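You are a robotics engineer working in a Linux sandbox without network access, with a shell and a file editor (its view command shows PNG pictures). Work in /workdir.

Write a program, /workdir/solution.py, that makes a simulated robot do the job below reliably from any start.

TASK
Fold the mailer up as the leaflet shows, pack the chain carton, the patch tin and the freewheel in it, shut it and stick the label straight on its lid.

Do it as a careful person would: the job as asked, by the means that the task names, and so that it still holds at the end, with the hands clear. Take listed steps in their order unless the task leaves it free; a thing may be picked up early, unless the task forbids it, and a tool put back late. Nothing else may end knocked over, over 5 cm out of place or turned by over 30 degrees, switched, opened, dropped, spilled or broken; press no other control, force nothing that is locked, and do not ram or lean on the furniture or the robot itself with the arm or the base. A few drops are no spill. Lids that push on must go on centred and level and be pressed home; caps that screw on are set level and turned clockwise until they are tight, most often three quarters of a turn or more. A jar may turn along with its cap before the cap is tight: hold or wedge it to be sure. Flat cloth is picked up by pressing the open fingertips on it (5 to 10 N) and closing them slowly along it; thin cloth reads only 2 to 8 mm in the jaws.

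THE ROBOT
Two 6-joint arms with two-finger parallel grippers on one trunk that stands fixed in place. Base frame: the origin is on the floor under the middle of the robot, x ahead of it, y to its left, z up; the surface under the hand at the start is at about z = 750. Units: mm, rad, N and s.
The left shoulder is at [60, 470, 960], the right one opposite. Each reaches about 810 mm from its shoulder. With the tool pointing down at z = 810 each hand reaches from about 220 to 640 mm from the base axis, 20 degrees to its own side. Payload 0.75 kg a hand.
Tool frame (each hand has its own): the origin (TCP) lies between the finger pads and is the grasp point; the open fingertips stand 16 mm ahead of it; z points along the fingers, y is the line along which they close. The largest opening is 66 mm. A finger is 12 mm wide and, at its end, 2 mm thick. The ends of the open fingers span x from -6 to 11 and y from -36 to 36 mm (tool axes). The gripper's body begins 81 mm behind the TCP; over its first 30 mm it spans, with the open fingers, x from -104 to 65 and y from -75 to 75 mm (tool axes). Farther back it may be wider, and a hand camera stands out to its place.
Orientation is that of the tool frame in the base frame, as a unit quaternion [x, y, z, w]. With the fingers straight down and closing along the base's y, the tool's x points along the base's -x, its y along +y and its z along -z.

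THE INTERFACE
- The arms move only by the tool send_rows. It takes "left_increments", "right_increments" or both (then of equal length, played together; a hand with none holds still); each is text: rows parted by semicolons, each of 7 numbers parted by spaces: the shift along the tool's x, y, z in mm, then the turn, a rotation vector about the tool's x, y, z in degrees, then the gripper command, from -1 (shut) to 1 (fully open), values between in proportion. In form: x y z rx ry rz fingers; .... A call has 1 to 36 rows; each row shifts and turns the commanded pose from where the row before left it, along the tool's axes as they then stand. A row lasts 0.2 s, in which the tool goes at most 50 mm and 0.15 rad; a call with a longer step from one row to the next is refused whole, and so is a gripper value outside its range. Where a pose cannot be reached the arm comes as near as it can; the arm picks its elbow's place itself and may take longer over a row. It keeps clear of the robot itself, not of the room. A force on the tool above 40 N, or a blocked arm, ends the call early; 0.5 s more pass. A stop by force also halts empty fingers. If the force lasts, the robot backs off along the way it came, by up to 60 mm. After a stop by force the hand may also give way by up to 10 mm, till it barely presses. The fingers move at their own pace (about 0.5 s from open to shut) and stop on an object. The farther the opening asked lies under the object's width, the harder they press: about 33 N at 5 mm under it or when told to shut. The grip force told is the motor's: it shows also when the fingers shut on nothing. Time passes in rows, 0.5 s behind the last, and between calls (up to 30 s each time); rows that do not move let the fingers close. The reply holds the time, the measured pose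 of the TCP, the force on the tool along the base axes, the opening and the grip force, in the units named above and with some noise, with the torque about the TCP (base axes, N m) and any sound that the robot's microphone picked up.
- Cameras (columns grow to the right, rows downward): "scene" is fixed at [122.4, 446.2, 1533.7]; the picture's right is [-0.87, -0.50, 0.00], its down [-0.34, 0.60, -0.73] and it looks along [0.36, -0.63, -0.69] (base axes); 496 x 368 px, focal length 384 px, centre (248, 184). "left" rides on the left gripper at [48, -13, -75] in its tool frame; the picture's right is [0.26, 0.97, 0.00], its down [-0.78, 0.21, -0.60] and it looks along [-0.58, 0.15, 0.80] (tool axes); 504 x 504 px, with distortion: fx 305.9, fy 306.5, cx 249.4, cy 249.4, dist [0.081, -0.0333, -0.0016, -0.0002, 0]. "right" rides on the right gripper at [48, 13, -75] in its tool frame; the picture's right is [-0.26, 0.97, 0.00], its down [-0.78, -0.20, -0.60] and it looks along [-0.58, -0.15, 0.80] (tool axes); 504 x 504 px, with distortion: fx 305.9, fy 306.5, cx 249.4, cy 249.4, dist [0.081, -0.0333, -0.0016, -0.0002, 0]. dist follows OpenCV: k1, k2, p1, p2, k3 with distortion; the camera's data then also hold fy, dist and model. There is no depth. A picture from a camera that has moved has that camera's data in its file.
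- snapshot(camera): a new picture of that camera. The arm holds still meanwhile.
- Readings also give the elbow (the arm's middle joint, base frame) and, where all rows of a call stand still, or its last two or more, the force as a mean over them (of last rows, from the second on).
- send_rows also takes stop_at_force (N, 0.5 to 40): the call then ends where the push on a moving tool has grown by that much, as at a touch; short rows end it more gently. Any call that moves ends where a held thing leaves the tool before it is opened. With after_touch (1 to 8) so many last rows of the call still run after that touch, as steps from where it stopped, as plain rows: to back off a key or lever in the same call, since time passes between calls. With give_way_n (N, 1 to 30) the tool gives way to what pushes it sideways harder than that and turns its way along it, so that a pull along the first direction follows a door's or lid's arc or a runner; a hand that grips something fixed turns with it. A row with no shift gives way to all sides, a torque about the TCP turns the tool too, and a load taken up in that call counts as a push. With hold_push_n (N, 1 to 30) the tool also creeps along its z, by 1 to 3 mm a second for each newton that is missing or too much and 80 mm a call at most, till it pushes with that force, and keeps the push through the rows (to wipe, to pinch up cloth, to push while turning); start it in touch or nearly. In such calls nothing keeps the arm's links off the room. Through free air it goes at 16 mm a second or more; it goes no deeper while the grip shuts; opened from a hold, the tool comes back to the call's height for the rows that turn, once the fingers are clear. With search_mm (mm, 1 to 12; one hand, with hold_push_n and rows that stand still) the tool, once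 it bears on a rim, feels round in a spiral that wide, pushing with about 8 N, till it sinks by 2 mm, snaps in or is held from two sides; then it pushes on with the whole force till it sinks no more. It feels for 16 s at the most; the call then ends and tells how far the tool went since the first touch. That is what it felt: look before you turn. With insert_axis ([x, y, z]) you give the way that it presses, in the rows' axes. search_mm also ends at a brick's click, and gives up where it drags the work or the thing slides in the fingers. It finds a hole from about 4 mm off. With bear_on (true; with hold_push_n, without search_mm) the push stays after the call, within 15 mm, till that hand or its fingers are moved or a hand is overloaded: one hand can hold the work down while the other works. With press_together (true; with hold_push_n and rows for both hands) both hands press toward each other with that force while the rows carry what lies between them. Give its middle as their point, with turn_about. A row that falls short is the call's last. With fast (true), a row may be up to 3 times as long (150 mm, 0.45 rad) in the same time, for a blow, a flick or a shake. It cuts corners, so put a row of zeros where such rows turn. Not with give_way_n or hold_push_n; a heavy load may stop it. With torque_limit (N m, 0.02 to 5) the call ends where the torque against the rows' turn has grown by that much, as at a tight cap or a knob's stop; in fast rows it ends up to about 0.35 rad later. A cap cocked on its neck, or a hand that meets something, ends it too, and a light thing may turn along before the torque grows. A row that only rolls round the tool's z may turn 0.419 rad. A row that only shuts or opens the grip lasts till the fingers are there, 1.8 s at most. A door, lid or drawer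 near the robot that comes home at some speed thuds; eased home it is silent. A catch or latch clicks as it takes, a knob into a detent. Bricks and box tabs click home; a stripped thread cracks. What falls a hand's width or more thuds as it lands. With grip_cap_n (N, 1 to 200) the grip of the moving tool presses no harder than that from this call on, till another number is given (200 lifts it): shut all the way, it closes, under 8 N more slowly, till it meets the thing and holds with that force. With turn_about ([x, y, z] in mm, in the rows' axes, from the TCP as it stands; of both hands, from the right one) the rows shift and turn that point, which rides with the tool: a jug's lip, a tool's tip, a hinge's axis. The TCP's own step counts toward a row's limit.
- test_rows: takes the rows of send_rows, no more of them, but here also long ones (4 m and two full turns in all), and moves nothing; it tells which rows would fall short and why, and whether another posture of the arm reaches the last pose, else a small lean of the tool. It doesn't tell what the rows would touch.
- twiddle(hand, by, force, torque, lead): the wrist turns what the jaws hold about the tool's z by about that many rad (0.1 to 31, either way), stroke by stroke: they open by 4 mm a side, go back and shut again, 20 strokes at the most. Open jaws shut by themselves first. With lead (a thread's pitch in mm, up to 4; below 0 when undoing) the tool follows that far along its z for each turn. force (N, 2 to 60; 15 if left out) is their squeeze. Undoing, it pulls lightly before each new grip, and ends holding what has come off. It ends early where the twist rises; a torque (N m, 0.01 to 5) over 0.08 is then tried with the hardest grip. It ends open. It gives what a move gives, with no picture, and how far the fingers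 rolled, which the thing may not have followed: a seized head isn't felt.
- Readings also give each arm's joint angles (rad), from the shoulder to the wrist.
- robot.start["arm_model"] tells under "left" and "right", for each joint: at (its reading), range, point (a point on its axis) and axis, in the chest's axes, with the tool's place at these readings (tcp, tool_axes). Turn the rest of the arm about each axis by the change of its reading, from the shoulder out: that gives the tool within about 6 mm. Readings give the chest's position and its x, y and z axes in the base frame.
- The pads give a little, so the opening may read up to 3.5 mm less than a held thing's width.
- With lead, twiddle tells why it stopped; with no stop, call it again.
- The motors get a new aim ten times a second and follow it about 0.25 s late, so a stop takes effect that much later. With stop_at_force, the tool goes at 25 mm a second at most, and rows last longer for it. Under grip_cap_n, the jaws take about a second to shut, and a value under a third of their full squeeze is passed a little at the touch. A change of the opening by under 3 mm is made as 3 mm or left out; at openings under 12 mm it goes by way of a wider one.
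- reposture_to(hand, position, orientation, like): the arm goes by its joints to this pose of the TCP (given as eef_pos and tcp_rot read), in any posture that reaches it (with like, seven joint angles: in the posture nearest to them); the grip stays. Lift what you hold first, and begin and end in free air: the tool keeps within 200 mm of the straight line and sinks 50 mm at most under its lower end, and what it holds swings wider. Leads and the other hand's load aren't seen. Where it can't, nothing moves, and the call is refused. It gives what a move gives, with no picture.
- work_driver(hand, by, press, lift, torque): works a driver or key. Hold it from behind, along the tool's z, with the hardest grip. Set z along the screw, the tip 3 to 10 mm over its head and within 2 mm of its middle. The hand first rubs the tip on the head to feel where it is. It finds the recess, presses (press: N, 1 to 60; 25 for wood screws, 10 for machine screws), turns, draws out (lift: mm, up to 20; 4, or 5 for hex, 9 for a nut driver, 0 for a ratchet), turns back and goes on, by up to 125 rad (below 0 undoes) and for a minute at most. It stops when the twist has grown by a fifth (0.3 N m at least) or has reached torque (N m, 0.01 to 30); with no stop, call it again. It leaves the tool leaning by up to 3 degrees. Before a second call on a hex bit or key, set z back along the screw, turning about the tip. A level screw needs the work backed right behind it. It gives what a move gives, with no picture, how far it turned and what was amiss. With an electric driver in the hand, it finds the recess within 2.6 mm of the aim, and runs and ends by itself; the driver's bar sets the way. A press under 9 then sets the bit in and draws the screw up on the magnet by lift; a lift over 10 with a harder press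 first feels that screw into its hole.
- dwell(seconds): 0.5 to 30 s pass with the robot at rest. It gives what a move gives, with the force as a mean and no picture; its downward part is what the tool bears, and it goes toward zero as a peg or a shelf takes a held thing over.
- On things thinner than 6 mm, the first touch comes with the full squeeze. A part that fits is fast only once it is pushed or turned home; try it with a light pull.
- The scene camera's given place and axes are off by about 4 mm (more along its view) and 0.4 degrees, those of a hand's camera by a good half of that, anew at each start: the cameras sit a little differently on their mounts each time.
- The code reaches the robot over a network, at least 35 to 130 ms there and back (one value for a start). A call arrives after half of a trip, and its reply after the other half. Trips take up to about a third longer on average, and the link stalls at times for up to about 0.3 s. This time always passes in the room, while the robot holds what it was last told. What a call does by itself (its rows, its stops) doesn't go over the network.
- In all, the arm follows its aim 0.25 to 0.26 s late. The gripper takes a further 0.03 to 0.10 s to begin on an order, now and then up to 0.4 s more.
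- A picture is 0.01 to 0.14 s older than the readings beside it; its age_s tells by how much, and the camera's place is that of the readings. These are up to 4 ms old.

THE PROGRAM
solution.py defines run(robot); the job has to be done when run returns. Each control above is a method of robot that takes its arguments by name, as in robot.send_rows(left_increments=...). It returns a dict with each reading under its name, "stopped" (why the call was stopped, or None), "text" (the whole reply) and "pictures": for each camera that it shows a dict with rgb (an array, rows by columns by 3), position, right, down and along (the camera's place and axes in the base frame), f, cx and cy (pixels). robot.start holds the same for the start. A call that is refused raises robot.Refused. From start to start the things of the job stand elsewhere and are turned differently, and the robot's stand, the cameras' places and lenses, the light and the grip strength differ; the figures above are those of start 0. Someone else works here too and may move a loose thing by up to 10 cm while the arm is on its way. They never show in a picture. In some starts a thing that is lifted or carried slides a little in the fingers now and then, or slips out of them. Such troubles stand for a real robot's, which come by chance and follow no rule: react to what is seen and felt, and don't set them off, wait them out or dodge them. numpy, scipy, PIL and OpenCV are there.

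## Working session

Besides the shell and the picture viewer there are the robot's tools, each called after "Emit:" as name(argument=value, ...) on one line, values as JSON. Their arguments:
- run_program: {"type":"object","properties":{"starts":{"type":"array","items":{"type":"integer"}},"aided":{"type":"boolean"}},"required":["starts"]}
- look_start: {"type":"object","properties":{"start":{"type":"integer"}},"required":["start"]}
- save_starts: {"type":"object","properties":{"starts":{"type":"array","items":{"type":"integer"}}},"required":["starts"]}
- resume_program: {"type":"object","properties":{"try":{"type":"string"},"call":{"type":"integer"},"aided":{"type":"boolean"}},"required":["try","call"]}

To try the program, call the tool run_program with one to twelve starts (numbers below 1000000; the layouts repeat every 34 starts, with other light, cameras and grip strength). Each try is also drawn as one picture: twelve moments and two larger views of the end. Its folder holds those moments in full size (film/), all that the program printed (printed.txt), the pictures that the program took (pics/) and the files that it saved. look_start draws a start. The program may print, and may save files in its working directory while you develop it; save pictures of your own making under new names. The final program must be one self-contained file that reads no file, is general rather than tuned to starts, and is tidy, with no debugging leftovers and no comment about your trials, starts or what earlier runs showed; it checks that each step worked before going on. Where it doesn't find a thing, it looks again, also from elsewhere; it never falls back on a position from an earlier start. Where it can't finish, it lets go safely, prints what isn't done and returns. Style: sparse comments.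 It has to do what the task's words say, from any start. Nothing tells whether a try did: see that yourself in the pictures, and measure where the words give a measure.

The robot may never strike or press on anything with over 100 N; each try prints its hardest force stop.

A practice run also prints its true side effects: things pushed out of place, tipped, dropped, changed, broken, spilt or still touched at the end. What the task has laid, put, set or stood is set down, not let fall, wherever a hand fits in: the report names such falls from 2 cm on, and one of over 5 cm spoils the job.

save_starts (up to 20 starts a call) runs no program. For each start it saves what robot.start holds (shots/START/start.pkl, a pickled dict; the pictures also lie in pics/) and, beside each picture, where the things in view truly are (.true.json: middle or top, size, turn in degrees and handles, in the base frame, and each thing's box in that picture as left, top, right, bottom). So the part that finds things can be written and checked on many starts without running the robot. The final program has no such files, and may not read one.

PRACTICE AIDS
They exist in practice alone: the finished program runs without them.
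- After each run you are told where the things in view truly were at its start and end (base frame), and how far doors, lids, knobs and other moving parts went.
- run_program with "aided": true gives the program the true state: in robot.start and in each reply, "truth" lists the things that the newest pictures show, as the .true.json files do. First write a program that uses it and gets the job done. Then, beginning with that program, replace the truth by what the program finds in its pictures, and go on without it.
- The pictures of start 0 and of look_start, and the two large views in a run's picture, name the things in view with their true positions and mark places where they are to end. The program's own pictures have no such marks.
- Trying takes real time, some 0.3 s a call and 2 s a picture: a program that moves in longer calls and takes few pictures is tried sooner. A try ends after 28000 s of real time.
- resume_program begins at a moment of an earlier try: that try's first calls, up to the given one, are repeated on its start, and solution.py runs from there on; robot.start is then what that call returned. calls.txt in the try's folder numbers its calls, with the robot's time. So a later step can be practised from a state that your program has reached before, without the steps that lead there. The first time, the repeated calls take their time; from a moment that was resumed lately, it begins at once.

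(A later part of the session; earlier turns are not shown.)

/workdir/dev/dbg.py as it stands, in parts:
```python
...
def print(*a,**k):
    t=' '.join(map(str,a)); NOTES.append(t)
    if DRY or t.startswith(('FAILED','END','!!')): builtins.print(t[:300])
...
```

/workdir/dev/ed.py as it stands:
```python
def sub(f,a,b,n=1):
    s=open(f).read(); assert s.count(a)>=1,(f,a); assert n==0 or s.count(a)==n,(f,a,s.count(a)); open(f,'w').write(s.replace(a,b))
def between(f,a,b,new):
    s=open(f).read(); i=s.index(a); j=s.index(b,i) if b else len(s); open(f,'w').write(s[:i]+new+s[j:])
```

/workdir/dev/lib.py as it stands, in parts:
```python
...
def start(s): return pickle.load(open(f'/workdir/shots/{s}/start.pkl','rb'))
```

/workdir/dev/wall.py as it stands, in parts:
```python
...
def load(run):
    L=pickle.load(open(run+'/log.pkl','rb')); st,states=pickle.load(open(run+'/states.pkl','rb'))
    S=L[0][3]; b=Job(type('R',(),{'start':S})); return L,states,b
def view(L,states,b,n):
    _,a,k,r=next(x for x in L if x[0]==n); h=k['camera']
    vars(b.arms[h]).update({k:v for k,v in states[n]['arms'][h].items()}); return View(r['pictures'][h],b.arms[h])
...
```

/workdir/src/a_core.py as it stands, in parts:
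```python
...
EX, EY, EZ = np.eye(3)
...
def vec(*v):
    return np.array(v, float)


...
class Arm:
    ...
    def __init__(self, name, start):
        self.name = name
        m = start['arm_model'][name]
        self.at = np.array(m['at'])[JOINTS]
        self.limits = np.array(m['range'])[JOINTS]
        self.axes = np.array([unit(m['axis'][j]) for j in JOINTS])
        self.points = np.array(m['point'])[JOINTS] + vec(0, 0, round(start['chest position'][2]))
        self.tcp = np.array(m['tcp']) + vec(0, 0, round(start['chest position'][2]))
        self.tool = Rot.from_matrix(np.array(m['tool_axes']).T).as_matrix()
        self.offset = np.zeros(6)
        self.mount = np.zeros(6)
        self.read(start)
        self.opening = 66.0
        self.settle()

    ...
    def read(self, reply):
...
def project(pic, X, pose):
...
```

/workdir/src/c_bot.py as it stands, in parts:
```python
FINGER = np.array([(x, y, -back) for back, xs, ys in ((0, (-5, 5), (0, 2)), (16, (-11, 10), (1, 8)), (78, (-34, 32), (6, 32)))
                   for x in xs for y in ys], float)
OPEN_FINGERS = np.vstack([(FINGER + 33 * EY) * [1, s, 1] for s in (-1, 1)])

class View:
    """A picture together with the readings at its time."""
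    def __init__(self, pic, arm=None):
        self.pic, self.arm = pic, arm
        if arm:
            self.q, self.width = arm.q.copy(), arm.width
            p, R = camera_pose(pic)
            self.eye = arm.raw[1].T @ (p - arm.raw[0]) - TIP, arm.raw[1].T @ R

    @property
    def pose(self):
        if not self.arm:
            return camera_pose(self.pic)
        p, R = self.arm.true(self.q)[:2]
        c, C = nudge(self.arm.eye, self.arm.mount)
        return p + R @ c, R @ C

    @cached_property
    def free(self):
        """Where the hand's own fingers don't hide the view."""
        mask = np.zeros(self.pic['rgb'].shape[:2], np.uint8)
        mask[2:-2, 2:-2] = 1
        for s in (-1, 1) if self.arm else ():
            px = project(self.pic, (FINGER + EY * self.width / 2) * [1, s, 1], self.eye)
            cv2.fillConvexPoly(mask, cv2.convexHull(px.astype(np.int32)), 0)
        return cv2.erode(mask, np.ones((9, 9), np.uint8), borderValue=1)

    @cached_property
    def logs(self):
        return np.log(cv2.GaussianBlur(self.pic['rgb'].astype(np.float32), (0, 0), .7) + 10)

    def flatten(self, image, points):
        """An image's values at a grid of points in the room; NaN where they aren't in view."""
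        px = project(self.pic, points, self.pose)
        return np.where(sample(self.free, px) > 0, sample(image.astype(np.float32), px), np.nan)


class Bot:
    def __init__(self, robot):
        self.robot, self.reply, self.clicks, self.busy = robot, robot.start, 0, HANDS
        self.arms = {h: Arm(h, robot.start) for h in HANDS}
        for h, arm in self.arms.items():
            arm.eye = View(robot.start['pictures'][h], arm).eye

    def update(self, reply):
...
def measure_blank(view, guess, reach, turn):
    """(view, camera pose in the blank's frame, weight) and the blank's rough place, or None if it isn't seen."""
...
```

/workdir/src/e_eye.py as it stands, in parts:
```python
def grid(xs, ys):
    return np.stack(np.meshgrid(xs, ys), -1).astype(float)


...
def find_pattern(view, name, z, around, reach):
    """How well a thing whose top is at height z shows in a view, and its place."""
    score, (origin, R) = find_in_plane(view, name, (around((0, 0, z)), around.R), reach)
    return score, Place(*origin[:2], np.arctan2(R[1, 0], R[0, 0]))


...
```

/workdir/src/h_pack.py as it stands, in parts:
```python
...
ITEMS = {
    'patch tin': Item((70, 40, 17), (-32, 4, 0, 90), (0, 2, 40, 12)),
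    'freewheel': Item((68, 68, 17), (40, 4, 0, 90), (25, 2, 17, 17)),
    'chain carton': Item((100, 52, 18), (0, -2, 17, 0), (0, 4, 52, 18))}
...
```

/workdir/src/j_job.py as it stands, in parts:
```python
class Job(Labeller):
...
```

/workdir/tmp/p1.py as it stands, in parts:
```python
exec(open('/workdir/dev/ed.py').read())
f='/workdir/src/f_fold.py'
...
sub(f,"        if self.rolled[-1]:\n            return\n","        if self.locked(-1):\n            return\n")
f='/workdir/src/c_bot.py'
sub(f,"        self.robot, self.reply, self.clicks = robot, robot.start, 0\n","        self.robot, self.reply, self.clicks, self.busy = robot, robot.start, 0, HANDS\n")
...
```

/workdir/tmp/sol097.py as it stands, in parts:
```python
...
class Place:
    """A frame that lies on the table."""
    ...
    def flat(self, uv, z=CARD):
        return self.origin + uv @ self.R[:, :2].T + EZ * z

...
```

View /workdir/tmp/m.png

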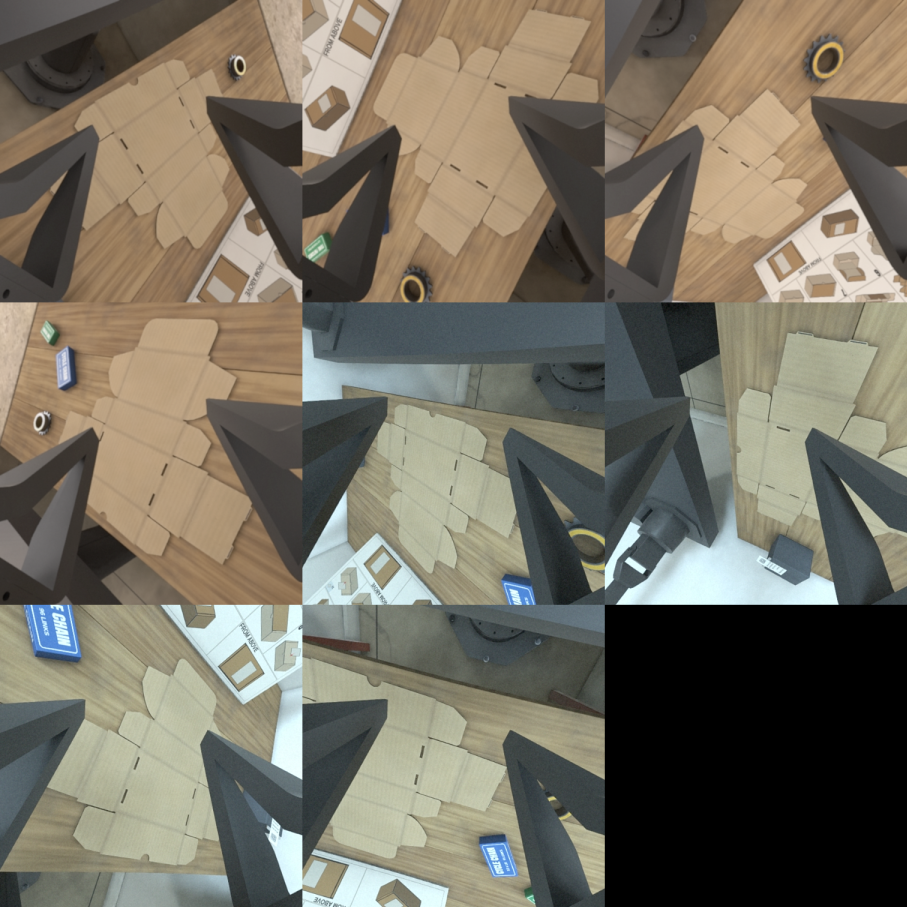

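```bash
cd /workdir; cat > dev/wb.py <<'EOF'
src=open('/workdir/dev/wall.py').read().split("if __name__")[0]; exec(src)
def fingers(v):
    m=np.zeros(v.pic['rgb'].shape[:2],np.uint8)
    for s in (-1,1): cv2.fillConvexPoly(m,cv2.convexHull(project(v.pic,(FINGER+EY*v.width/2)*[1,s,1],v.eye).astype(np.int32)),1)
    return cv2.erode(m,np.ones((15,15),np.uint8),borderValue=1)>0
seen=set(); D={}
for run in sorted(glob.glob('/workdir/runs/1[01]*_start*')+glob.glob('/workdir/runs/09[5-9]_*'))[::-1]:
    n=int(run.split('start')[1])
    if n in seen: continue
    try: L,states,b=load(run)
    except Exception: continue
    if L[0][0]!=0 or len(L)<20: continue
    seen.add(n); o='%3d'%n; t=L[0][3]['truth']; m=[x for x in t if x['name']=='mailer'][0]; pl=Place(*m['centre'][:2],np.radians(m['yaw']))
    D[n]=dict(L=L[:32],states={k:states[k] for k in range(1,32) if k in states})
    for h,ns in (('right',(3,5,7,9)),('left',(12,14,16,18))):
        F=[];C=[]
        for k in ns:
            try: v=view(L,states,b,k)
            except Exception: continue
            rgb=v.pic['rgb'].astype(float); px=rgb[fingers(v)]; px=px[px.sum(1)<np.percentile(px.sum(1),60)]; F.append(px.mean(0))
            C.append([np.nanmedian(v.flatten(rgb[...,c],pl.flat(grid(np.arange(-60,60,4),np.arange(-40,200,4))))) for c in range(3)])
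        F,C=np.array(F),np.array(C); lf=np.log(F[:,:2]/F[:,2:]); lc=np.log(C[:,:2]/C[:,2:])
        o+=' | f %5.2f %5.2f sd%.2f b%3d c %5.2f %5.2f b%3d-%3d d %.2f %.2f'%(*lf.mean(0),lf.std(0).max(),F.mean(),*lc.mean(0),C[:,0].min(),C[:,0].max(),*(lc-lf).mean(0))
    print(o,flush=True)
pickle.dump(D,open('/workdir/tmp/first.pkl','wb'))
EOF
python dev/wb.py 2>&1 | grep -v Warn
```

```text
154 | f  0.13  0.08 sd0.01 b 40 c  0.44  0.29 b175-192 d 0.31 0.21 | f  0.33  0.20 sd0.01 b 32 c  0.57  0.36 b172-183 d 0.23 0.16
142 | f  0.18  0.08 sd0.01 b 36 c  0.50  0.30 b156-187 d 0.32 0.22 | f -0.19 -0.02 sd0.01 b 40 c  0.18  0.19 b164-171 d 0.36 0.22
131 | f  0.05  0.05 sd0.01 b 34 c  0.39  0.27 b155-181 d 0.34 0.21 | f  0.24  0.15 sd0.01 b 36 c  0.50  0.32 b194-217 d 0.25 0.17
130 | f  0.22  0.13 sd0.01 b 34 c  0.52  0.33 b169-182 d 0.29 0.20 | f  0.16  0.10 sd0.01 b 35 c  0.45  0.29 b182-204 d 0.29 0.19
129 | f  0.19  0.12 sd0.01 b 35 c  0.52  0.33 b153-176 d 0.33 0.22 | f  0.12  0.08 sd0.01 b 38 c  0.45  0.30 b174-179 d 0.33 0.22
128 | f  0.14  0.06 sd0.03 b 43 c  0.48  0.29 b175-187 d 0.34 0.22 | f  0.12  0.07 sd0.02 b 38 c  0.45  0.29 b159-179 d 0.32 0.21
127 | f  0.16  0.11 sd0.01 b 36 c  0.46  0.31 b169-179 d 0.30 0.20 | f  0.32  0.20 sd0.03 b 37 c  0.55  0.36 b205-212 d 0.23 0.16
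126 | f  0.05  0.03 sd0.02 b 36 c  0.41  0.26 b146-163 d 0.35 0.23 | f  0.17  0.09 sd0.02 b 42 c  0.49  0.31 b180-205 d 0.32 0.22
125 | f  0.18  0.11 sd0.02 b 35 c  0.52  0.34 b155-168 d 0.34 0.22 | f  0.26  0.13 sd0.03 b 30 c  0.55  0.34 b142-174 d 0.29 0.21
124 | f  0.18  0.08 sd0.02 b 37 c  0.50  0.30 b157-186 d 0.32 0.22 | f  0.16  0.09 sd0.01 b 35 c  0.47  0.30 b164-194 d 0.30 0.20
123 | f  0.32  0.17 sd0.01 b 40 c  0.61  0.37 b171-193 d 0.29 0.20 | f  0.25  0.14 sd0.02 b 43 c  0.51  0.32 b190-212 d 0.26 0.18
122 | f  0.11  0.07 sd0.02 b 32 c  0.45  0.30 b142-159 d 0.34 0.23 | f  0.26  0.14 sd0.03 b 32 c  0.55  0.35 b140-170 d 0.30 0.20
121 | f  0.15  0.11 sd0.02 b 36 c  0.50  0.34 b154-170 d 0.35 0.23 | f  0.33  0.17 sd0.02 b 34 c  0.63  0.38 b161-183 d 0.30 0.21
120 | f  0.28  0.19 sd0.03 b 37 c  0.59  0.40 b162-185 d 0.31 0.21 | f  0.31  0.20 sd0.01 b 39 c  0.59  0.39 b179-201 d 0.28 0.19
119 | f  0.17  0.12 sd0.02 b 32 c  0.49  0.33 b158-166 d 0.32 0.21 | f  0.28  0.16 sd0.02 b 31 c  0.54  0.34 b169-171 d 0.26 0.18
118 | f  0.15  0.10 sd0.01 b 33 c  0.46  0.31 b156-172 d 0.32 0.21 | f  0.17  0.11 sd0.02 b 34 c  0.46  0.30 b172-187 d 0.28 0.19
117 | f  0.06  0.04 sd0.01 b 44 c  0.38  0.24 b177-221 d 0.31 0.20 | f  0.17  0.10 sd0.02 b 42 c  0.43  0.27 b199-217 d 0.26 0.17
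116 | f  0.20  0.15 sd0.01 b 34 c  0.53  0.36 b157-176 d 0.32 0.21 | f  0.39  0.23 sd0.02 b 31 c  0.64  0.41 b169-179 d 0.26 0.18
115 | f  0.15  0.09 sd0.01 b 50 c  0.45  0.29 b214-248 d 0.30 0.19 | f  0.23  0.13 sd0.01 b 53 c  0.45  0.31 b246-254 d 0.22 0.18
114 | f  0.19  0.13 sd0.02 b 36 c  0.47  0.31 b174-193 d 0.28 0.18 | f  0.31  0.18 sd0.01 b 40 c  0.53  0.33 b188-225 d 0.22 0.15
113 | f  0.25  0.12 sd0.01 b 33 c  0.54  0.33 b160-178 d 0.29 0.20 | f  0.15  0.11 sd0.01 b 32 c  0.44  0.30 b160-180 d 0.29 0.19
112 | f  0.27  0.18 sd0.01 b 41 c  0.59  0.39 b178-192 d 0.32 0.21 | f  0.28  0.18 sd0.02 b 44 c  0.59  0.39 b185-221 d 0.31 0.21
108 | f  0.20  0.13 sd0.01 b 37 c  0.54  0.36 b154-167 d 0.34 0.23 | f  0.28  0.15 sd0.01 b 47 c  0.59  0.36 b205-212 d 0.31 0.21
102 | f  0.14  0.11 sd0.01 b 41 c  0.47  0.33 b168-192 d 0.33 0.22 | f  0.14  0.11 sd0.01 b 38 c  0.46  0.32 b150-192 d 0.31 0.21
111 | f  0.20  0.14 sd0.02 b 32 c  0.53  0.36 b139-162 d 0.33 0.22 | f  0.25  0.17 sd0.02 b 36 c  0.54  0.37 b165-185 d 0.29 0.20
110 | f  0.13  0.07 sd0.01 b 36 c  0.48  0.30 b144-175 d 0.34 0.23 | f  0.11  0.05 sd0.01 b 33 c  0.42  0.27 b150-171 d 0.31 0.21
109 | f  0.27  0.16 sd0.02 b 35 c  0.57  0.37 b155-172 d 0.31 0.21 | f  0.30  0.18 sd0.02 b 37 c  0.58  0.37 b163-192 d 0.27 0.20
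107 | f  0.06  0.02 sd0.01 b 43 c  0.39  0.23 b174-207 d 0.33 0.22 | f  0.10  0.07 sd0.02 b 39 c  0.38  0.25 b184-190 d 0.28 0.18
106 | f  0.20  0.14 sd0.02 b 36 c  0.53  0.36 b150-170 d 0.33 0.22 | f  0.19  0.12 sd0.01 b 35 c  0.52  0.34 b162-170 d 0.32 0.22
105 | f  0.16  0.07 sd0.01 b 40 c  0.44  0.25 b186-206 d 0.28 0.19 | f  0.20  0.09 sd0.01 b 35 c  0.45  0.26 b190-207 d 0.25 0.17
104 | f  0.19  0.08 sd0.02 b 45 c  0.48  0.28 b180-211 d 0.29 0.20 | f  0.17  0.08 sd0.01 b 51 c  0.45  0.26 b223-236 d 0.28 0.19
103 | f  0.11  0.07 sd0.01 b 51 c  0.40  0.25 b225-239 d 0.30 0.19 | f  0.24  0.13 sd0.01 b 41 c  0.48  0.29 b205-240 d 0.24 0.16
101 | f  0.22  0.13 sd0.01 b 31 c  0.52  0.33 b138-153 d 0.30 0.20 | f  0.28  0.16 sd0.01 b 41 c  0.54  0.34 b183-212 d 0.27 0.18
100 | f  0.22  0.12 sd0.00 b 39 c  0.51  0.32 b188-204 d 0.29 0.20 | f  0.14  0.09 sd0.02 b 33 c  0.42  0.28 b168-183 d 0.28 0.19
  9 | f  0.18  0.09 sd0.01 b 52 c  0.47  0.28 b229-252 d 0.28 0.19 | f  0.16  0.08 sd0.02 b 40 c  0.43  0.26 b181-212 d 0.26 0.18
  8 | f -0.01 -0.02 sd0.02 b 38 c  0.36  0.22 b146-164 d 0.37 0.24 | f  0.07  0.02 sd0.02 b 40 c  0.39  0.24 b153-194 d 0.32 0.21
  5 | f  0.18  0.11 sd0.01 b 31 c  0.48  0.32 b153-167 d 0.31 0.21 | f  0.17  0.11 sd0.01 b 36 c  0.46  0.30 b170-205 d 0.29 0.19
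  3 | f  0.11  0.06 sd0.01 b 41 c  0.44  0.27 b175-193 d 0.32 0.21 | f  0.20  0.10 sd0.02 b 38 c  0.48  0.29 b181-223 d 0.28 0.19
 28 | f  0.21  0.13 sd0.02 b 36 c  0.52  0.34 b161-184 d 0.31 0.21 | f  0.25  0.18 sd0.02 b 36 c  0.53  0.37 b174-195 d 0.29 0.19
 22 | f  0.06  0.07 sd0.01 b 36 c  0.36  0.25 b168-189 d 0.30 0.18 | f  0.13  0.11 sd0.01 b 37 c  0.39  0.27 b195-221 d 0.26 0.16
 20 | f  0.16  0.10 sd0.01 b 34 c  0.49  0.32 b156-170 d 0.33 0.22 | f  0.24  0.12 sd0.02 b 34 c  0.53  0.32 b177-190 d 0.29 0.20
 17 | f  0.44  0.23 sd0.03 b 28 c  0.72  0.41 b155-182 d 0.28 0.19 | f  0.18  0.13 sd0.03 b 31 c  0.49  0.32 b150-166 d 0.31 0.20
 16 | f  0.13  0.07 sd0.03 b 51 c  0.44  0.27 b199-219 d 0.31 0.20 | f  0.06  0.04 sd0.02 b 48 c  0.36  0.23 b185-243 d 0.31 0.20
 12 | f  0.07  0.03 sd0.01 b 41 c  0.39  0.24 b177-193 d 0.32 0.21 | f  0.19  0.09 sd0.01 b 37 c  0.46  0.27 b180-196 d 0.27 0.18
  7 | f  0.10  0.08 sd0.01 b 47 c  0.44  0.29 b167-203 d 0.34 0.21 | f  0.19  0.11 sd0.01 b 45 c  0.49  0.31 b174-190 d 0.31 0.20
 25 | f  0.16  0.10 sd0.01 b 39 c  0.47  0.31 b169-202 d 0.31 0.21 | f  0.13  0.09 sd0.02 b 33 c  0.42  0.28 b168-180 d 0.29 0.19
 15 | f  0.35  0.21 sd0.01 b 40 c  0.61  0.39 b198-214 d 0.26 0.18 | f  0.24  0.15 sd0.01 b 54 c  0.43  0.33 b254-254 d 0.19 0.18
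 11 | f  0.10  0.08 sd0.01 b 40 c  0.46  0.31 b154-180 d 0.36 0.23 | f  0.16  0.10 sd0.01 b 36 c  0.48  0.31 b159-172 d 0.31 0.21
 10 | f  0.17  0.10 sd0.01 b 46 c  0.49  0.31 b187-208 d 0.31 0.20 | f  0.13  0.09 sd0.01 b 49 c  0.44  0.29 b215-228 d 0.31 0.20
  1 | f  0.10  0.04 sd0.01 b 40 c  0.42  0.25 b175-181 d 0.32 0.21 | f  0.10  0.05 sd0.01 b 41 c  0.41  0.25 b188-197 d 0.31 0.20
  6 | f  0.15  0.10 sd0.01 b 30 c  0.46  0.30 b153-166 d 0.31 0.20 | f  0.03  0.04 sd0.02 b 30 c  0.35  0.24 b156-172 d 0.32 0.21
  4 | f  0.21  0.10 sd0.01 b 38 c  0.53  0.33 b161-188 d 0.32 0.22 | f  0.21  0.12 sd0.01 b 37 c  0.51  0.32 b167-184 d 0.30 0.21
  2 | f  0.21  0.12 sd0.02 b 42 c  0.55  0.34 b163-192 d 0.34 0.22 | f  0.14  0.08 sd0.01 b 38 c  0.48  0.30 b155-170 d 0.33 0.22
 14 | f  0.11  0.09 sd0.02 b 51 c  0.44  0.30 b194-226 d 0.33 0.21 | f  0.18  0.12 sd0.02 b 43 c  0.46  0.30 b198-223 d 0.28 0.18
 13 | f  0.19  0.12 sd0.01 b 46 c  0.52  0.33 b195-200 d 0.33 0.21 | f  0.22  0.15 sd0.02 b 41 c  0.52  0.34 b166-198 d 0.29 0.19
```

```bash
cd /workdir; cat > /tmp/p.py <<'EOF'
exec(open('dev/ed.py').read())
f='src/c_bot.py'
sub(f,"""            self.q, self.width = arm.q.copy(), arm.width
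""","""            self.pic = {**pic, 'rgb': pic['rgb'] * arm.balance}
            self.q, self.width = arm.q.copy(), arm.width
""")
between(f,"    @cached_property\n    def free(self):","    @cached_property\n    def logs",'''    @cached_property
    def fingers(self):
        mask = np.zeros(self.pic['rgb'].shape[:2], np.uint8)
        for s in (-1, 1) if self.arm else ():
            px = project(self.pic, (FINGER + EY * self.width / 2) * [1, s, 1], self.eye)
            cv2.fillConvexPoly(mask, cv2.convexHull(px.astype(np.int32)), 1)
        return mask

    @cached_property
    def free(self):
        """Where the hand's own fingers don't hide the view."""
        return cv2.erode(np.pad(1 - self.fingers[2:-2, 2:-2], 2), np.ones((9, 9), np.uint8))

    def white_balance(self):
        """The gains that give the grey fingers their usual colour."""
        colours = self.pic['rgb'][cv2.erode(self.fingers, np.ones((15, 15), np.uint8)) > 0]
        return FINGER_COLOUR / colours[colours.sum(1) <= np.percentile(colours.sum(1), 60)].mean(0)

''')
sub(f,"""            arm.eye = View(robot.start['pictures'][h], arm).eye
""","""            view = View(robot.start['pictures'][h], arm)
            arm.eye, arm.balance = view.eye, view.white_balance()
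""")
sub(f,"OPEN_FINGERS =","FINGER_COLOUR = vec(42, 39, 35)\nOPEN_FINGERS =")
sub('src/a_core.py',"        self.mount = np.zeros(6)\n","        self.mount = np.zeros(6)\n        self.balance = np.ones(3)\n")
EOF
python /tmp/p.py; cat > dev/first.py <<'EOF'
# first.py: blank, label and items from the first views of many starts, with and without the balance
src=open('/workdir/dev/wall.py').read().split("if __name__")[0]; exec(src)
D=pickle.load(open('/workdir/tmp/first.pkl','rb')); part=int(sys.argv[1])
for n,d in list(D.items())[part::2]:
    L,states=d['L'],d['states']; b=Job(type('R',(),{'start':L[0][3]})); T={t['name']:t for x in L[::-1] for t in x[3].get('truth',[])}
    m=T['mailer']; pl=Place(*m['centre'][:2],np.radians(m['yaw'])); o='%3d %s'%(n,np.round([a.balance for a in b.arms.values()],2).ravel())
    snaps=[(k,kw['camera']) for k,a,kw,_ in L if a=='snapshot' and k in states]
    for on in (0,1):
        keep={h:a.balance for h,a in b.arms.items()}
        if not on:
            for a in b.arms.values(): a.balance=np.ones(3)
        V={k:view(L,states,b,k) for k,_ in snaps}
        for h,a in b.arms.items(): a.balance=keep[h]
        ok=''
        for k,_ in snaps[:8]:
            r=measure_blank(V[k],pl,75,14); ok+='+' if r else '-'
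        o+=' | '+ok
        if 21 in V and 29 in V and n!=142:
            o+=' L%.2f'%find_pattern(V[21],'label',75,Place(450,-470,0),240)[0]
            for name in ITEMS: o+=' %.2f'%max(find_pattern(V[k],name,17,Place(440,130,0),300)[0] for k in (25,27,29) if k in V)
    print(o,flush=True)
EOF
export OMP_NUM_THREADS=1; (python dev/first.py 0 > tmp/pa.txt 2>&1 & python dev/first.py 1 > tmp/pb.txt 2>&1; wait); cat tmp/pa.txt tmp/pb.txt
```

```text
154 [1.25 1.33 1.44 1.39 1.36 1.33] | ++++++++ L1.98 1.34 1.89 1.25 | ++++++++ L1.98 1.35 1.89 1.27
131 [1.2  1.22 1.3  1.3  1.23 1.18] | ++++++++ L1.98 1.46 1.91 1.29 | ++++++++ L1.98 1.47 1.91 1.30
129 [1.18 1.15 1.13 1.51 1.52 1.54] | ++++++++ L1.95 1.38 1.89 1.37 | ++++++++ L1.95 1.39 1.89 1.38
127 [1.18 1.23 1.34 1.12 1.08 1.08] | ++++++++ L1.62 1.47 1.98 1.26 | ++++++++ L1.62 1.48 1.98 1.26
125 [1.47 1.54 1.59 1.18 1.18 1.19] | ++++++++ L1.98 1.43 1.97 1.28 | ++++++++ L1.98 1.65 1.97 1.29
123 [1.01 1.04 1.06 1.06 1.16 1.25] | ++++++++ L1.88 1.47 1.95 1.19 | ++++++++ L1.88 1.47 1.95 1.19
121 [1.31 1.44 1.56 1.29 1.25 1.27] | ++++++++ L1.97 1.19 1.97 1.21 | ++++++++ L1.97 1.38 1.97 1.24
119 [1.65 1.73 1.85 1.32 1.31 1.35] | ++++++++ L1.17 1.30 2.00 1.32 | ++++++++ L1.18 1.38 2.00 1.34
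117 [1.02 1.01 1.01 1.   0.96 0.91] | ++++++++ L1.94 1.30 1.88 1.22 | ++++++++ L1.94 1.30 1.88 1.21
115 [0.77 0.79 0.82 0.77 0.77 0.76] | ++++++++ L1.88 1.12 1.59 1.21 | ++++++++ L1.87 1.17 1.58 1.21
113 [1.36 1.32 1.33 1.26 1.33 1.37] | ++++++++ L1.98 1.32 1.96 1.23 | ++++++++ L1.98 1.26 1.96 1.24
108 [0.71 0.74 0.76 1.36 1.36 1.4 ] | ++++++++ L1.94 1.16 1.95 1.20 | ++++++++ L1.95 1.19 1.95 1.20
111 [1.36 1.37 1.46 1.39 1.37 1.42] | ++++++++ L1.67 1.30 1.97 1.29 | ++++++++ L1.67 1.30 1.97 1.34
109 [1.29 1.38 1.49 1.42 1.47 1.56] | ++++++++ L1.97 1.37 1.98 1.25 | ++++++++ L1.97 1.38 1.98 1.26
106 [1.57 1.59 1.62 1.28 1.25 1.29] | ++++++++ L1.98 1.37 1.98 1.29 | ++++++++ L1.98 1.39 1.99 1.31
104 [0.96 0.98 0.95 0.96 1.   0.97] | ++++++++ L1.94 1.22 1.53 1.29 | ++++++++ L1.94 1.22 1.53 1.28
101 [1.09 1.14 1.2  1.31 1.33 1.38] | ++++++++ L1.95 1.14 1.83 1.16 | ++++++++ L1.95 1.19 1.83 1.18
  9 [1.05 1.06 1.03 0.89 0.9  0.89] | ++++++++ L1.46 1.19 1.66 1.24 | ++++++++ L1.46 1.20 1.66 1.24
  5 [1.25 1.22 1.23 1.42 1.42 1.42] | ++++++++ L1.98 1.23 1.99 1.22 | ++++++++ L1.98 1.23 1.99 1.22
 28 [1.37 1.37 1.49 1.16 1.17 1.2 ] | ++++++++ L1.97 1.51 1.86 1.27 | ++++++++ L1.97 1.52 1.87 1.28
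 20 [1.33 1.41 1.47 1.28 1.26 1.25] | ++++++++ L1.98 1.16 1.93 1.28 | ++++++++ L1.98 1.29 1.94 1.29
 16 [0.98 0.94 0.89 1.01 1.01 0.98] | ++++++++ L1.96 1.30 1.86 1.18 | ++++++++ L1.96 1.30 1.86 1.18
  7 [0.98 0.98 0.98 1.1  1.03 1.  ] | ++++++++ L1.96 1.29 1.96 1.22 | ++++++++ L1.96 1.29 1.96 1.22
 15 [0.83 0.84 0.86 0.94 1.01 1.1 ] | ++++++++ L1.98 1.14 1.72 1.10 | ++++++++ L1.98 1.14 1.71 1.12
 10 [0.87 0.84 0.83 0.86 0.86 0.85] | ++++++++ L1.97 1.31 1.96 1.19 | ++++++++ L1.97 1.31 1.96 1.18
  6 [1.7  1.58 1.48 1.32 1.3  1.29] | ++++++++ | ++++++++
  2 [1.09 1.08 1.05 1.15 1.19 1.21] | ++++++++ | ++++++++
 13 [0.98 0.97 1.   0.89 0.89 0.9 ] | ++++++++ | ++++++++
142 [1.35 1.07 0.94 1.28 1.32 1.3 ] | ++++---- | ++++++++
130 [1.09 1.08 1.06 1.36 1.38 1.42] | ++++++++ L1.98 1.46 1.84 1.28 | ++++++++ L1.98 1.46 1.85 1.28
128 [1.39 1.38 1.36 0.91 0.93 0.89] | ++++++++ L1.60 0.92 1.92 1.33 | ++++++++ L1.59 0.93 1.92 1.34
126 [1.07 1.08 1.06 1.2  1.15 1.06] | ++++++++ L1.97 1.28 1.94 1.26 | ++++++++ L1.97 1.28 1.94 1.26
124 [1.4  1.4  1.38 1.16 1.2  1.18] | ++++++++ L1.98 1.31 1.96 1.20 | ++++++++ L1.98 1.31 1.96 1.21
122 [1.53 1.63 1.75 1.22 1.18 1.13] | ++++++++ L1.97 1.24 1.98 1.28 | ++++++++ L1.97 1.36 1.98 1.29
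120 [0.98 1.01 1.11 1.22 1.25 1.39] | ++++++++ L1.98 1.41 1.98 1.25 | ++++++++ L1.98 1.41 1.98 1.25
118 [1.44 1.44 1.47 1.32 1.3  1.31] | ++++++++ L1.97 1.42 1.93 1.24 | ++++++++ L1.97 1.43 1.93 1.25
116 [1.01 1.08 1.2  1.25 1.23 1.28] | ++++++++ L1.98 1.29 1.68 1.12 | ++++++++ L1.98 1.29 1.68 1.28
114 [1.01 1.07 1.17 1.03 1.03 1.07] | ++++++++ L1.98 1.30 1.97 1.17 | ++++++++ L1.98 1.36 1.96 1.19
112 [0.97 0.99 1.06 1.04 1.05 1.12] | ++++++++ L1.98 1.18 1.97 1.15 | ++++++++ L1.98 1.21 1.97 1.15
102 [1.24 1.18 1.18 0.96 0.91 0.91] | ++++++++ L1.98 1.35 1.84 1.31 | ++++++++ L1.98 1.36 1.84 1.31
110 [1.45 1.4  1.31 1.3  1.29 1.25] | ++++++++ L1.98 1.40 1.92 1.28 | ++++++++ L1.98 1.42 1.92 1.29
107 [1.2  1.14 1.1  1.28 1.25 1.15] | ++++++++ L1.94 1.38 1.99 1.28 | ++++++++ L1.95 1.38 1.99 1.28
105 [1.26 1.31 1.28 1.07 1.09 1.04] | ++++++++ L1.89 1.33 1.78 1.22 | ++++++++ L1.89 1.34 1.79 1.22
103 [0.99 1.03 1.06 0.81 0.79 0.77] | ++++++++ L1.54 1.44 1.31 1.24 | ++++++++ L1.54 1.44 1.31 1.24
100 [1.26 1.23 1.21 1.04 1.06 1.06] | ++++++++ L1.97 1.49 1.99 1.29 | ++++++++ L1.97 1.47 1.99 1.30
  8 [1.06 1.02 0.94 1.3  1.22 1.08] | ++++++++ L1.88 1.35 1.95 1.26 | ++++++++ L1.88 1.35 1.95 1.26
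  3 [1.23 1.28 1.3  1.03 1.03 1.  ] | ++++++++ L1.95 1.23 1.77 1.11 | ++++++++ L1.95 1.31 1.77 1.20
 22 [1.27 1.21 1.21 1.2  1.12 1.09] | ++++++++ L1.97 1.34 1.77 1.15 | ++++++++ L1.97 1.23 1.78 1.16
 17 [1.52 1.48 1.49 1.49 1.72 1.96] | ++++++++ L1.19 1.32 2.00 1.27 | ++++++++ L1.19 1.29 2.00 1.28
 12 [0.98 1.01 0.99 1.27 1.23 1.14] | ++++++++ L1.96 1.43 1.96 1.28 | ++++++++ L1.96 1.47 1.96 1.28
 25 [1.42 1.38 1.34 1.12 1.12 1.11] | ++++++++ L1.36 1.44 1.99 1.23 | ++++++++ L1.37 1.45 2.00 1.24
 11 [1.38 1.36 1.35 1.11 1.07 1.03] | ++++++++ L1.98 1.07 1.98 1.23 | ++++++++ L1.98 1.05 1.98 1.24
  1 [1.13 1.11 1.05 1.11 1.1  1.04] | ++++++++ L1.62 1.38 1.75 1.21 | ++++++++ L1.62 1.36 1.76 1.21
  4 [1.09 1.11 1.12 1.38 1.44 1.46] | ++++++++ | ++++++++
 14 [1.12 1.12 1.15 0.8  0.76 0.76] | ++++++++ | ++++++++
```

```bash
cd /workdir; grep -n "" runs/110_start130/notes.txt | sed -n '/guide/,$p' | sed -E 's/ +/ /g; s/\[ /[/g; s/\. / /g; s/(LBE|LFE|RBE|RFE|BW|LOW|ROW|LIW|RIW|LWT|RWT)[0-9]+ ?//g' | cut -c1-170 | head -40; echo; grep -n "" runs/110_start125/notes.txt | sed -n '/wings in/,$p' | sed -E 's/ +/ /g; s/\[ /[/g; s/\. / /g; s/(LBE|LFE|RBE|RFE|BW|LOW|ROW|LIW|RIW|LWT|RWT)[0-9]+ ?//g' | cut -c1-170 | head -50
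```

```text
120:399 guide r [65.6 11.4 193.6] e[-0.4 -0.3 2.3] F[1 0 6] w2 [341 -31 751 y-89 t0] FW89 L8 TF48 
121:402 == t1033 v1 s0.21 err [0 0 -0.5] | [341 -31 751 y-89 t0] FW89 L8 TF49 
122:404 wing l [-63.1 44.6 122.2] e[-2.4 1.2 -1.8] F[-8 -6 5] w62 [341 -30 751 y-89 t0] LLW125 L9 TF48 
123:405 wing l [-47 40.7 126 ] e[-2 0.7 -4.1] F[-2 -4 -4] w16 [341 -30 751 y-88 t0] LLW163 L9 TF48 
124:412 == t1067 v1 s0.23 err [-1 -0.5 -1.3] FLAP+5 LT-5 | [342 -30 751 y-88 t0] FW90 LLW96 L9 TF48 
125:415 pinch l [-67.7 11 188.8] e[-1.7 2.7 0.4] F[-11 -5 4] w2 [343 -31 751 y-88 t0] LLW96 L9 TF50 
126:420 == t1082 v1 s0.26 err [0 -2 0.] LT-5 LI+6 | [345 -34 751 y-89 t0] LLW96 L11 TF50 
127:422 wing r [79.3 34.1 119.7] e[2.3 -0.4 -0.7] F[6 -7 4] w62 [346 -35 751 y-90 t0] LLW96 L12 RLW100 TF48 
128:423 wings in r [78.9 14.9 92.7] e[1.9 -0.7 -1.3] F[0 2 2] w62 [347 -34 751 y-89 t0] LLW96 L36 RLW98 TF77 
129:428 == t1102 v1 s0.29 err [0 -4 -0.8] LT-5 LI+6 LW-6 | [347 -33 751 y-89 t0] FW90 LLW96 L36 RLW87 TF77 
130:429 guide l [-72.4 -44.6 110.6] e[-0.3 2.5 -0.5] F[-4 -5 6] w2 [347 -34 752 y-90 t0] FW90 LLW96 L47 RLW88 TF98 
131:431 astride r [-11.7 -23.7 109.6] e[0.3 2.2 -0.5] F[-9 4 12] w52 [345 -34 751 y-90 t0] FW90 LLW96 L47 RLW88 TF100 
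132:434 free l [-160.3 -47.8 108.8] e[1.8 -0.7 -2.3] F[3 5 -8] w9 [346 -34 751 y-91 t0] FW90 LLW96 L49 RLW88 TF99 
133:437 free l [-9.2 61 46.8] e[2.8 -3 -0.2] F[12 16 -4] w0 [346 -34 751 y-91 t0] FW90 LLW96 L49 RLW88 TF99 
134:438 tuck r [-14.4 -15.3 116.4] e[-2.4 3.3 11.5] F[-9 1 0] w37 [346 -34 751 y-90 t0] FW90 LLW96 L44 RLW88 TF122 
135:439 tuck r [-15.8 -22.8 93 ] e[-3.8 4.5 11.8] F[-4 -1 6] w37 [346 -34 751 y-90 t0] FW90 LLW96 L58 RLW88 TF127 
136:440 tuck r [-14.8 -41.9 85.9] e[-2.8 5 8.9] F[8 -3 2] w60 [346 -34 751 y-90 t0] FW90 LLW96 L69 RLW89 TF71 
137:441 shut r [-14.7 -46.5 66.1] e[-2.7 2.3 4.8] F[3 -1 10] w60 [346 -34 751 y-90 t0] FW91 LLW96 L86 RLW89 TF55 
138:452 == t1148 v4 s0.17 err [-1 -1.5 -0.8] FLAP+22 LT-5 LW-6 | [346 -34 751 y-90 t0] FW91 LLW96 L59 RLW88 TF67 
139:!! 452 shut (): the lid has sprung back
140:459 == t1157 v2 s0.23 err [-1.5 -2 -1 ] FLAP+18 LT-5 LW-6 | [346 -34 751 y-90 t0] FW91 LLW96 L59 RLW88 TF67 
141:462 pinch r [67.2 -58.8 84.3] e[1.2 -0.4 -3.8] F[4 -4 4] w0 [344 -29 751 y-93 t0] FW91 LLW96 L55 RLW88 TF67 
142:!! 462 shut (): the card is not between the fingers
143:469 == t1176 v2 s0.23 err [-0.5 -2 -1 ] FLAP+22 LT-5 LW-7 | [345 -28 751 y-92 t0] FW91 LLW96 L56 RLW88 TF67 
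144:472 pinch r [66.3 -56.5 91.4] e[0.3 -1.5 -1.3] F[3 -3 5] w0 [345 -22 751 y-95 t0] FW91 LLW96 L54 RLW88 TF71 
145:!! 472 shut (): the card is not between the fingers
146:479 == t1196 v2 s0.23 err [0 -2 -0.3] FLAP+17 LT-5 LW-8 | [346 -22 751 y-95 t0] FW91 LLW96 L55 RLW88 TF71 
147:482 pinch r [66.6 -55.5 96.5] e[0.6 -0.5 -0.8] F[4 -3 6] w0 [348 -17 751 y-96 t0] FW91 LLW95 L54 RLW88 TF71 
148:!! 482 shut (): the card is not between the fingers
149:FAILED 482 the card is not between the fingers ['close', 'work', 'shut']
150:END 482 1206.2 [348 -17 751 y-96 t0] FW91 LLW95 L54 RLW88 TF71

130:430 wings in r [78.7 15.2 93.2] e[1.6 -0.4 -0.7] F[0 2 3] w62 [353 -20 751 y-88 t0] LLW97 L38 RLW97 TF75 
131:435 == t1170 v1 s0.26 err [-0.5 -2 0.5] LW-8 RT-6 RI+6 RW+8 | [353 -20 751 y-89 t0] FW90 LLW97 L39 RLW88 TF75 
132:436 guide l [-68.5 -41.9 111.7] e[-0.1 1.3 -0.3] F[-5 -4 5] w2 [354 -20 751 y-89 t0] FW90 LLW97 L46 RLW88 TF99 
133:438 astride r [-10.1 -22.5 108.9] e[1.9 3.4 -1.2] F[-7 3 10] w52 [351 -22 751 y-89 t0] FW90 LLW97 L47 RLW88 TF101 
134:441 free l [-157.8 -45.4 109.7] e[0.6 -2.2 -2.3] F[3 4 -7] w10 [353 -22 751 y-91 t0] FW90 LLW97 L49 RLW88 TF100 
135:444 free l [-11.3 63.1 48.5] e[0.7 -0.9 1.5] F[10 14 -5] w0 [353 -22 751 y-91 t0] FW90 LLW97 L49 RLW88 TF100 
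136:445 tuck r [-13.3 -13.5 117.6] e[-1.3 5.1 12.7] F[-10 1 1] w38 [353 -22 751 y-90 t0] FW90 LLW95 L41 RLW88 TF121 
137:446 tuck r [-14.5 -20.8 92.8] e[-2.5 6.5 11.7] F[-1 -1 6] w38 [353 -22 751 y-90 t0] FW90 LLW95 L57 RLW88 TF127 
138:447 tuck r [-14.2 -39.9 86.3] e[-2.2 7 9.3] F[9 -4 3] w60 [352 -22 751 y-90 t0] FW90 LLW95 L68 RLW88 TF71 
139:448 shut r [-13.6 -45.2 66.6] e[-1.7 3.6 5.3] F[-4 1 9] w60 [352 -23 751 y-90 t0] FW90 LLW95 L85 RLW89 TF59 
140:459 == t1220 v4 s0.16 err [-1 -0.5 -0.3] FLAP+23 LW-5 RT-5 RI+6 RW+7 | [352 -23 751 y-90 t0] FW91 LLW95 L59 RLW88 TF67 
141:!! 459 shut (): the lid has sprung back
142:470 == t1236 v4 s0.19 err [-2 1.5 -0 ] LW+16 RT-5 RI+6 RW+16 | [352 -23 751 y-90 t0] FW91 LLW95 L59 RLW88 TF67 
143:473 pinch r [65 -68.6 92.3] e[-1 -0.8 -1.9] F[4 -5 5] w2 [354 -17 751 y-91 t0] FW91 LLW95 L61 RLW88 TF68 
144:474 guide r [64.9 9.4 191.8] e[-1.1 -2.3 0.5] F[1 -2 -5] w2 [356 -15 751 y-91 t0] FW91 LLW95 L12 RLW54 TF49 
145:477 == t1253 v1 s0.18 err [1 1.5 -0.3] LW+16 RT-5 RI+6 RW+50 | [356 -15 751 y-91 t0] FW91 LLW95 L12 RLW54 TF48 
146:479 wing l [-61.2 42 121.8] e[-0.5 -0.3 -1.5] F[-4 -6 4] w62 [356 -16 751 y-91 t0] FW91 LLW120 L11 RLW54 TF48 
147:480 wing l [-45.5 39.3 127.2] e[-0.5 0.5 -2.6] F[-2 -3 -3] w16 [355 -16 752 y-90 t0] FW91 LLW161 L10 RLW54 TF49 
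148:487 == t1288 v1 s0.20 err [0 -0.5 -0.5] RT-5 RI+6 RW+50 | [355 -16 752 y-90 t0] FW90 LLW98 L9 RLW54 TF50 
149:490 pinch l [-65 10.6 191 ] e[1 1.5 1 ] F[-5 -4 4] w2 [355 -18 752 y-90 t0] FW90 LLW98 L9 RLW54 TF50 
150:495 == t1304 v1 s0.22 err [1 -1.5 -0.3] RT-5 RW+50 | [356 -17 751 y-90 t0] FW90 LLW98 L10 RLW54 TF51 
151:497 wing r [78.8 38.1 123.4] e[1.8 0.5 0.3] F[6 -6 3] w62 [356 -17 751 y-90 t0] LLW98 L10 RLW100 TF52 
152:498 wings in r [78.2 16 94.2] e[1.2 0.5 0.3] F[1 3 3] w62 [356 -15 751 y-91 t0] LLW98 L38 RLW98 TF79 
153:503 == t1325 v1 s0.28 err [0 -2 0.3] LW-8 RT-5 RI+6 | [356 -15 751 y-91 t0] FW90 LLW98 L38 RLW87 TF78 
154:504 guide l [-66.1 -43.9 106.8] e[0 1 -0.7] F[-5 -3 4] w2 [357 -16 751 y-91 t0] FW90 LLW98 L49 RLW88 TF98 
155:506 astride r [-10.7 -23.2 109.3] e[1.3 2.8 -0.8] F[-4 2 5] w51 [356 -17 751 y-91 t0] FW90 LLW98 L49 RLW88 TF98 
156:508 free l [-153.4 -46.2 106.1] e[2.8 -1.3 -1.4] F[3 2 -7] w10 [357 -18 751 y-92 t0] FW90 LLW98 L51 RLW88 TF94 
157:511 free l [-10.9 64.5 47.7] e[1.1 0.5 0.7] F[8 11 -4] w0 [357 -18 751 y-92 t0] FW90 LLW98 L52 RLW88 TF93 
158:512 tuck r [-12.2 -20.3 108.7] e[-0.2 -1.7 3.8] F[-11 1 1] w38 [357 -18 751 y-92 t0] FW90 LLW98 L53 RLW88 TF116 
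159:513 tuck r [-13.8 -29 82.2] e[-1.8 -1.8 1 ] F[-3 -5 5] w38 [358 -17 751 y-92 t0] FW90 LLW98 L71 RLW89 TF116 
160:514 tuck r [-11.1 -44.3 77.2] e[0.9 2.5 0.2] F[11 -3 3] w60 [357 -17 751 y-92 t0] FW90 LLW98 L77 RLW89 TF100 
161:515 shut r [-10.2 -47.5 59.3] e[1.8 1.3 -2.1] F[-2 2 15] w60 [357 -17 751 y-92 t0] FW89 LLW98 L91 RLW89 TF88 
162:522 == t1368 v2 s0.21 err [-1 -3.5 -0.3] LW-8 RT-5 RI+6 | [357 -17 751 y-92 t0] FW89 LLW98 L91 RLW89 TF88 
163:525 grip (np.float64(13.93967315772446), Pinch(along=-33, across=0, slant=0), 35) r [398 97.7 317.5] e[1.5 0.2 -1.2] F[-2 7 3] w66 [357 -17 751 y-92 t0] FW89 LLW98 L9
164:527 close 1.66 [-1.4 -0.3 1 ] r [474.1 179.4 95.9] e[-0.1 -1.2 -4.1] F[-1 2 5] w30 [357 -17 751 y-92 t0] FW89 LLW98 L91 
165:529 pinch r [464.7 216.8 84.6] e[-1.7 4.4 7.6] F[2 -12 13] w0 [357 -17 751 y-92 t0] FW89 LLW98 L91 
166:533 == t1395 v1 s0.16 err [-2 -3 -1.3] LW-8 RT-5 RI+6 | [357 -17 751 y-92 t0] FW89 LLW98 L91 
167:537 held 1.75 5 r [21.9 -32.9 144.3] e[1.9 -0.9 -5.7] F[1 1 2] w0 [357 -17 751 y-92 t0] FW89 LLW98 L91 TF88 
168:540 laid r [18.4 -27.7 74.1] e[0.7 3.8 5.3] F[-1 -1 8] w0 [357 -17 751 y-92 t0] FW89 LLW98 L91 TF88 
169:543 out r [28.8 -44 75.1] e[11.1 27.5 -5.6] F[-16 23 -17] w12 [357 -17 751 y-92 t0] FW89 LLW98 L91 TF88 
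170:!! 545 stick_label (): stopped in row 4 (right hand): the force on the tool passed its limit at 40 N (the readings are from after the stop) (hand on the robot's body)
171:552 == t1449 v2 s0.23 err [-1 -2.5 -0.5] LW-8 RT-5 RI+6 | [356 -17 751 y-92 t0] FW89 LLW98 L91 RLW89 stops so far: 1, the hardest at 40 N
172:562 == t1491 v2 s0.22 err [-1 -2 -0.3] LW-8 RT-5 RI+6 | [357 -20 751 y-92 t0] FW89 LLW98 L92 RLW89 TF88 stops so far: 1, the hardest at 40 N
173:564 label 1.39 [1.4 0.7 0 ] -4.0 l [-276.9 -21.2 156.5] e[-0.6 -1.6 -2.3] F[1 4 -4] w66 [357 -20 751 y-92 t0] FW89 LLW98 L92 RLW89 TF88 stops so far: 1, the hardest a
174:END 564 1493.8 [357 -20 751 y-92 t0] FW89 LLW98 L92 RLW89 TF88
```

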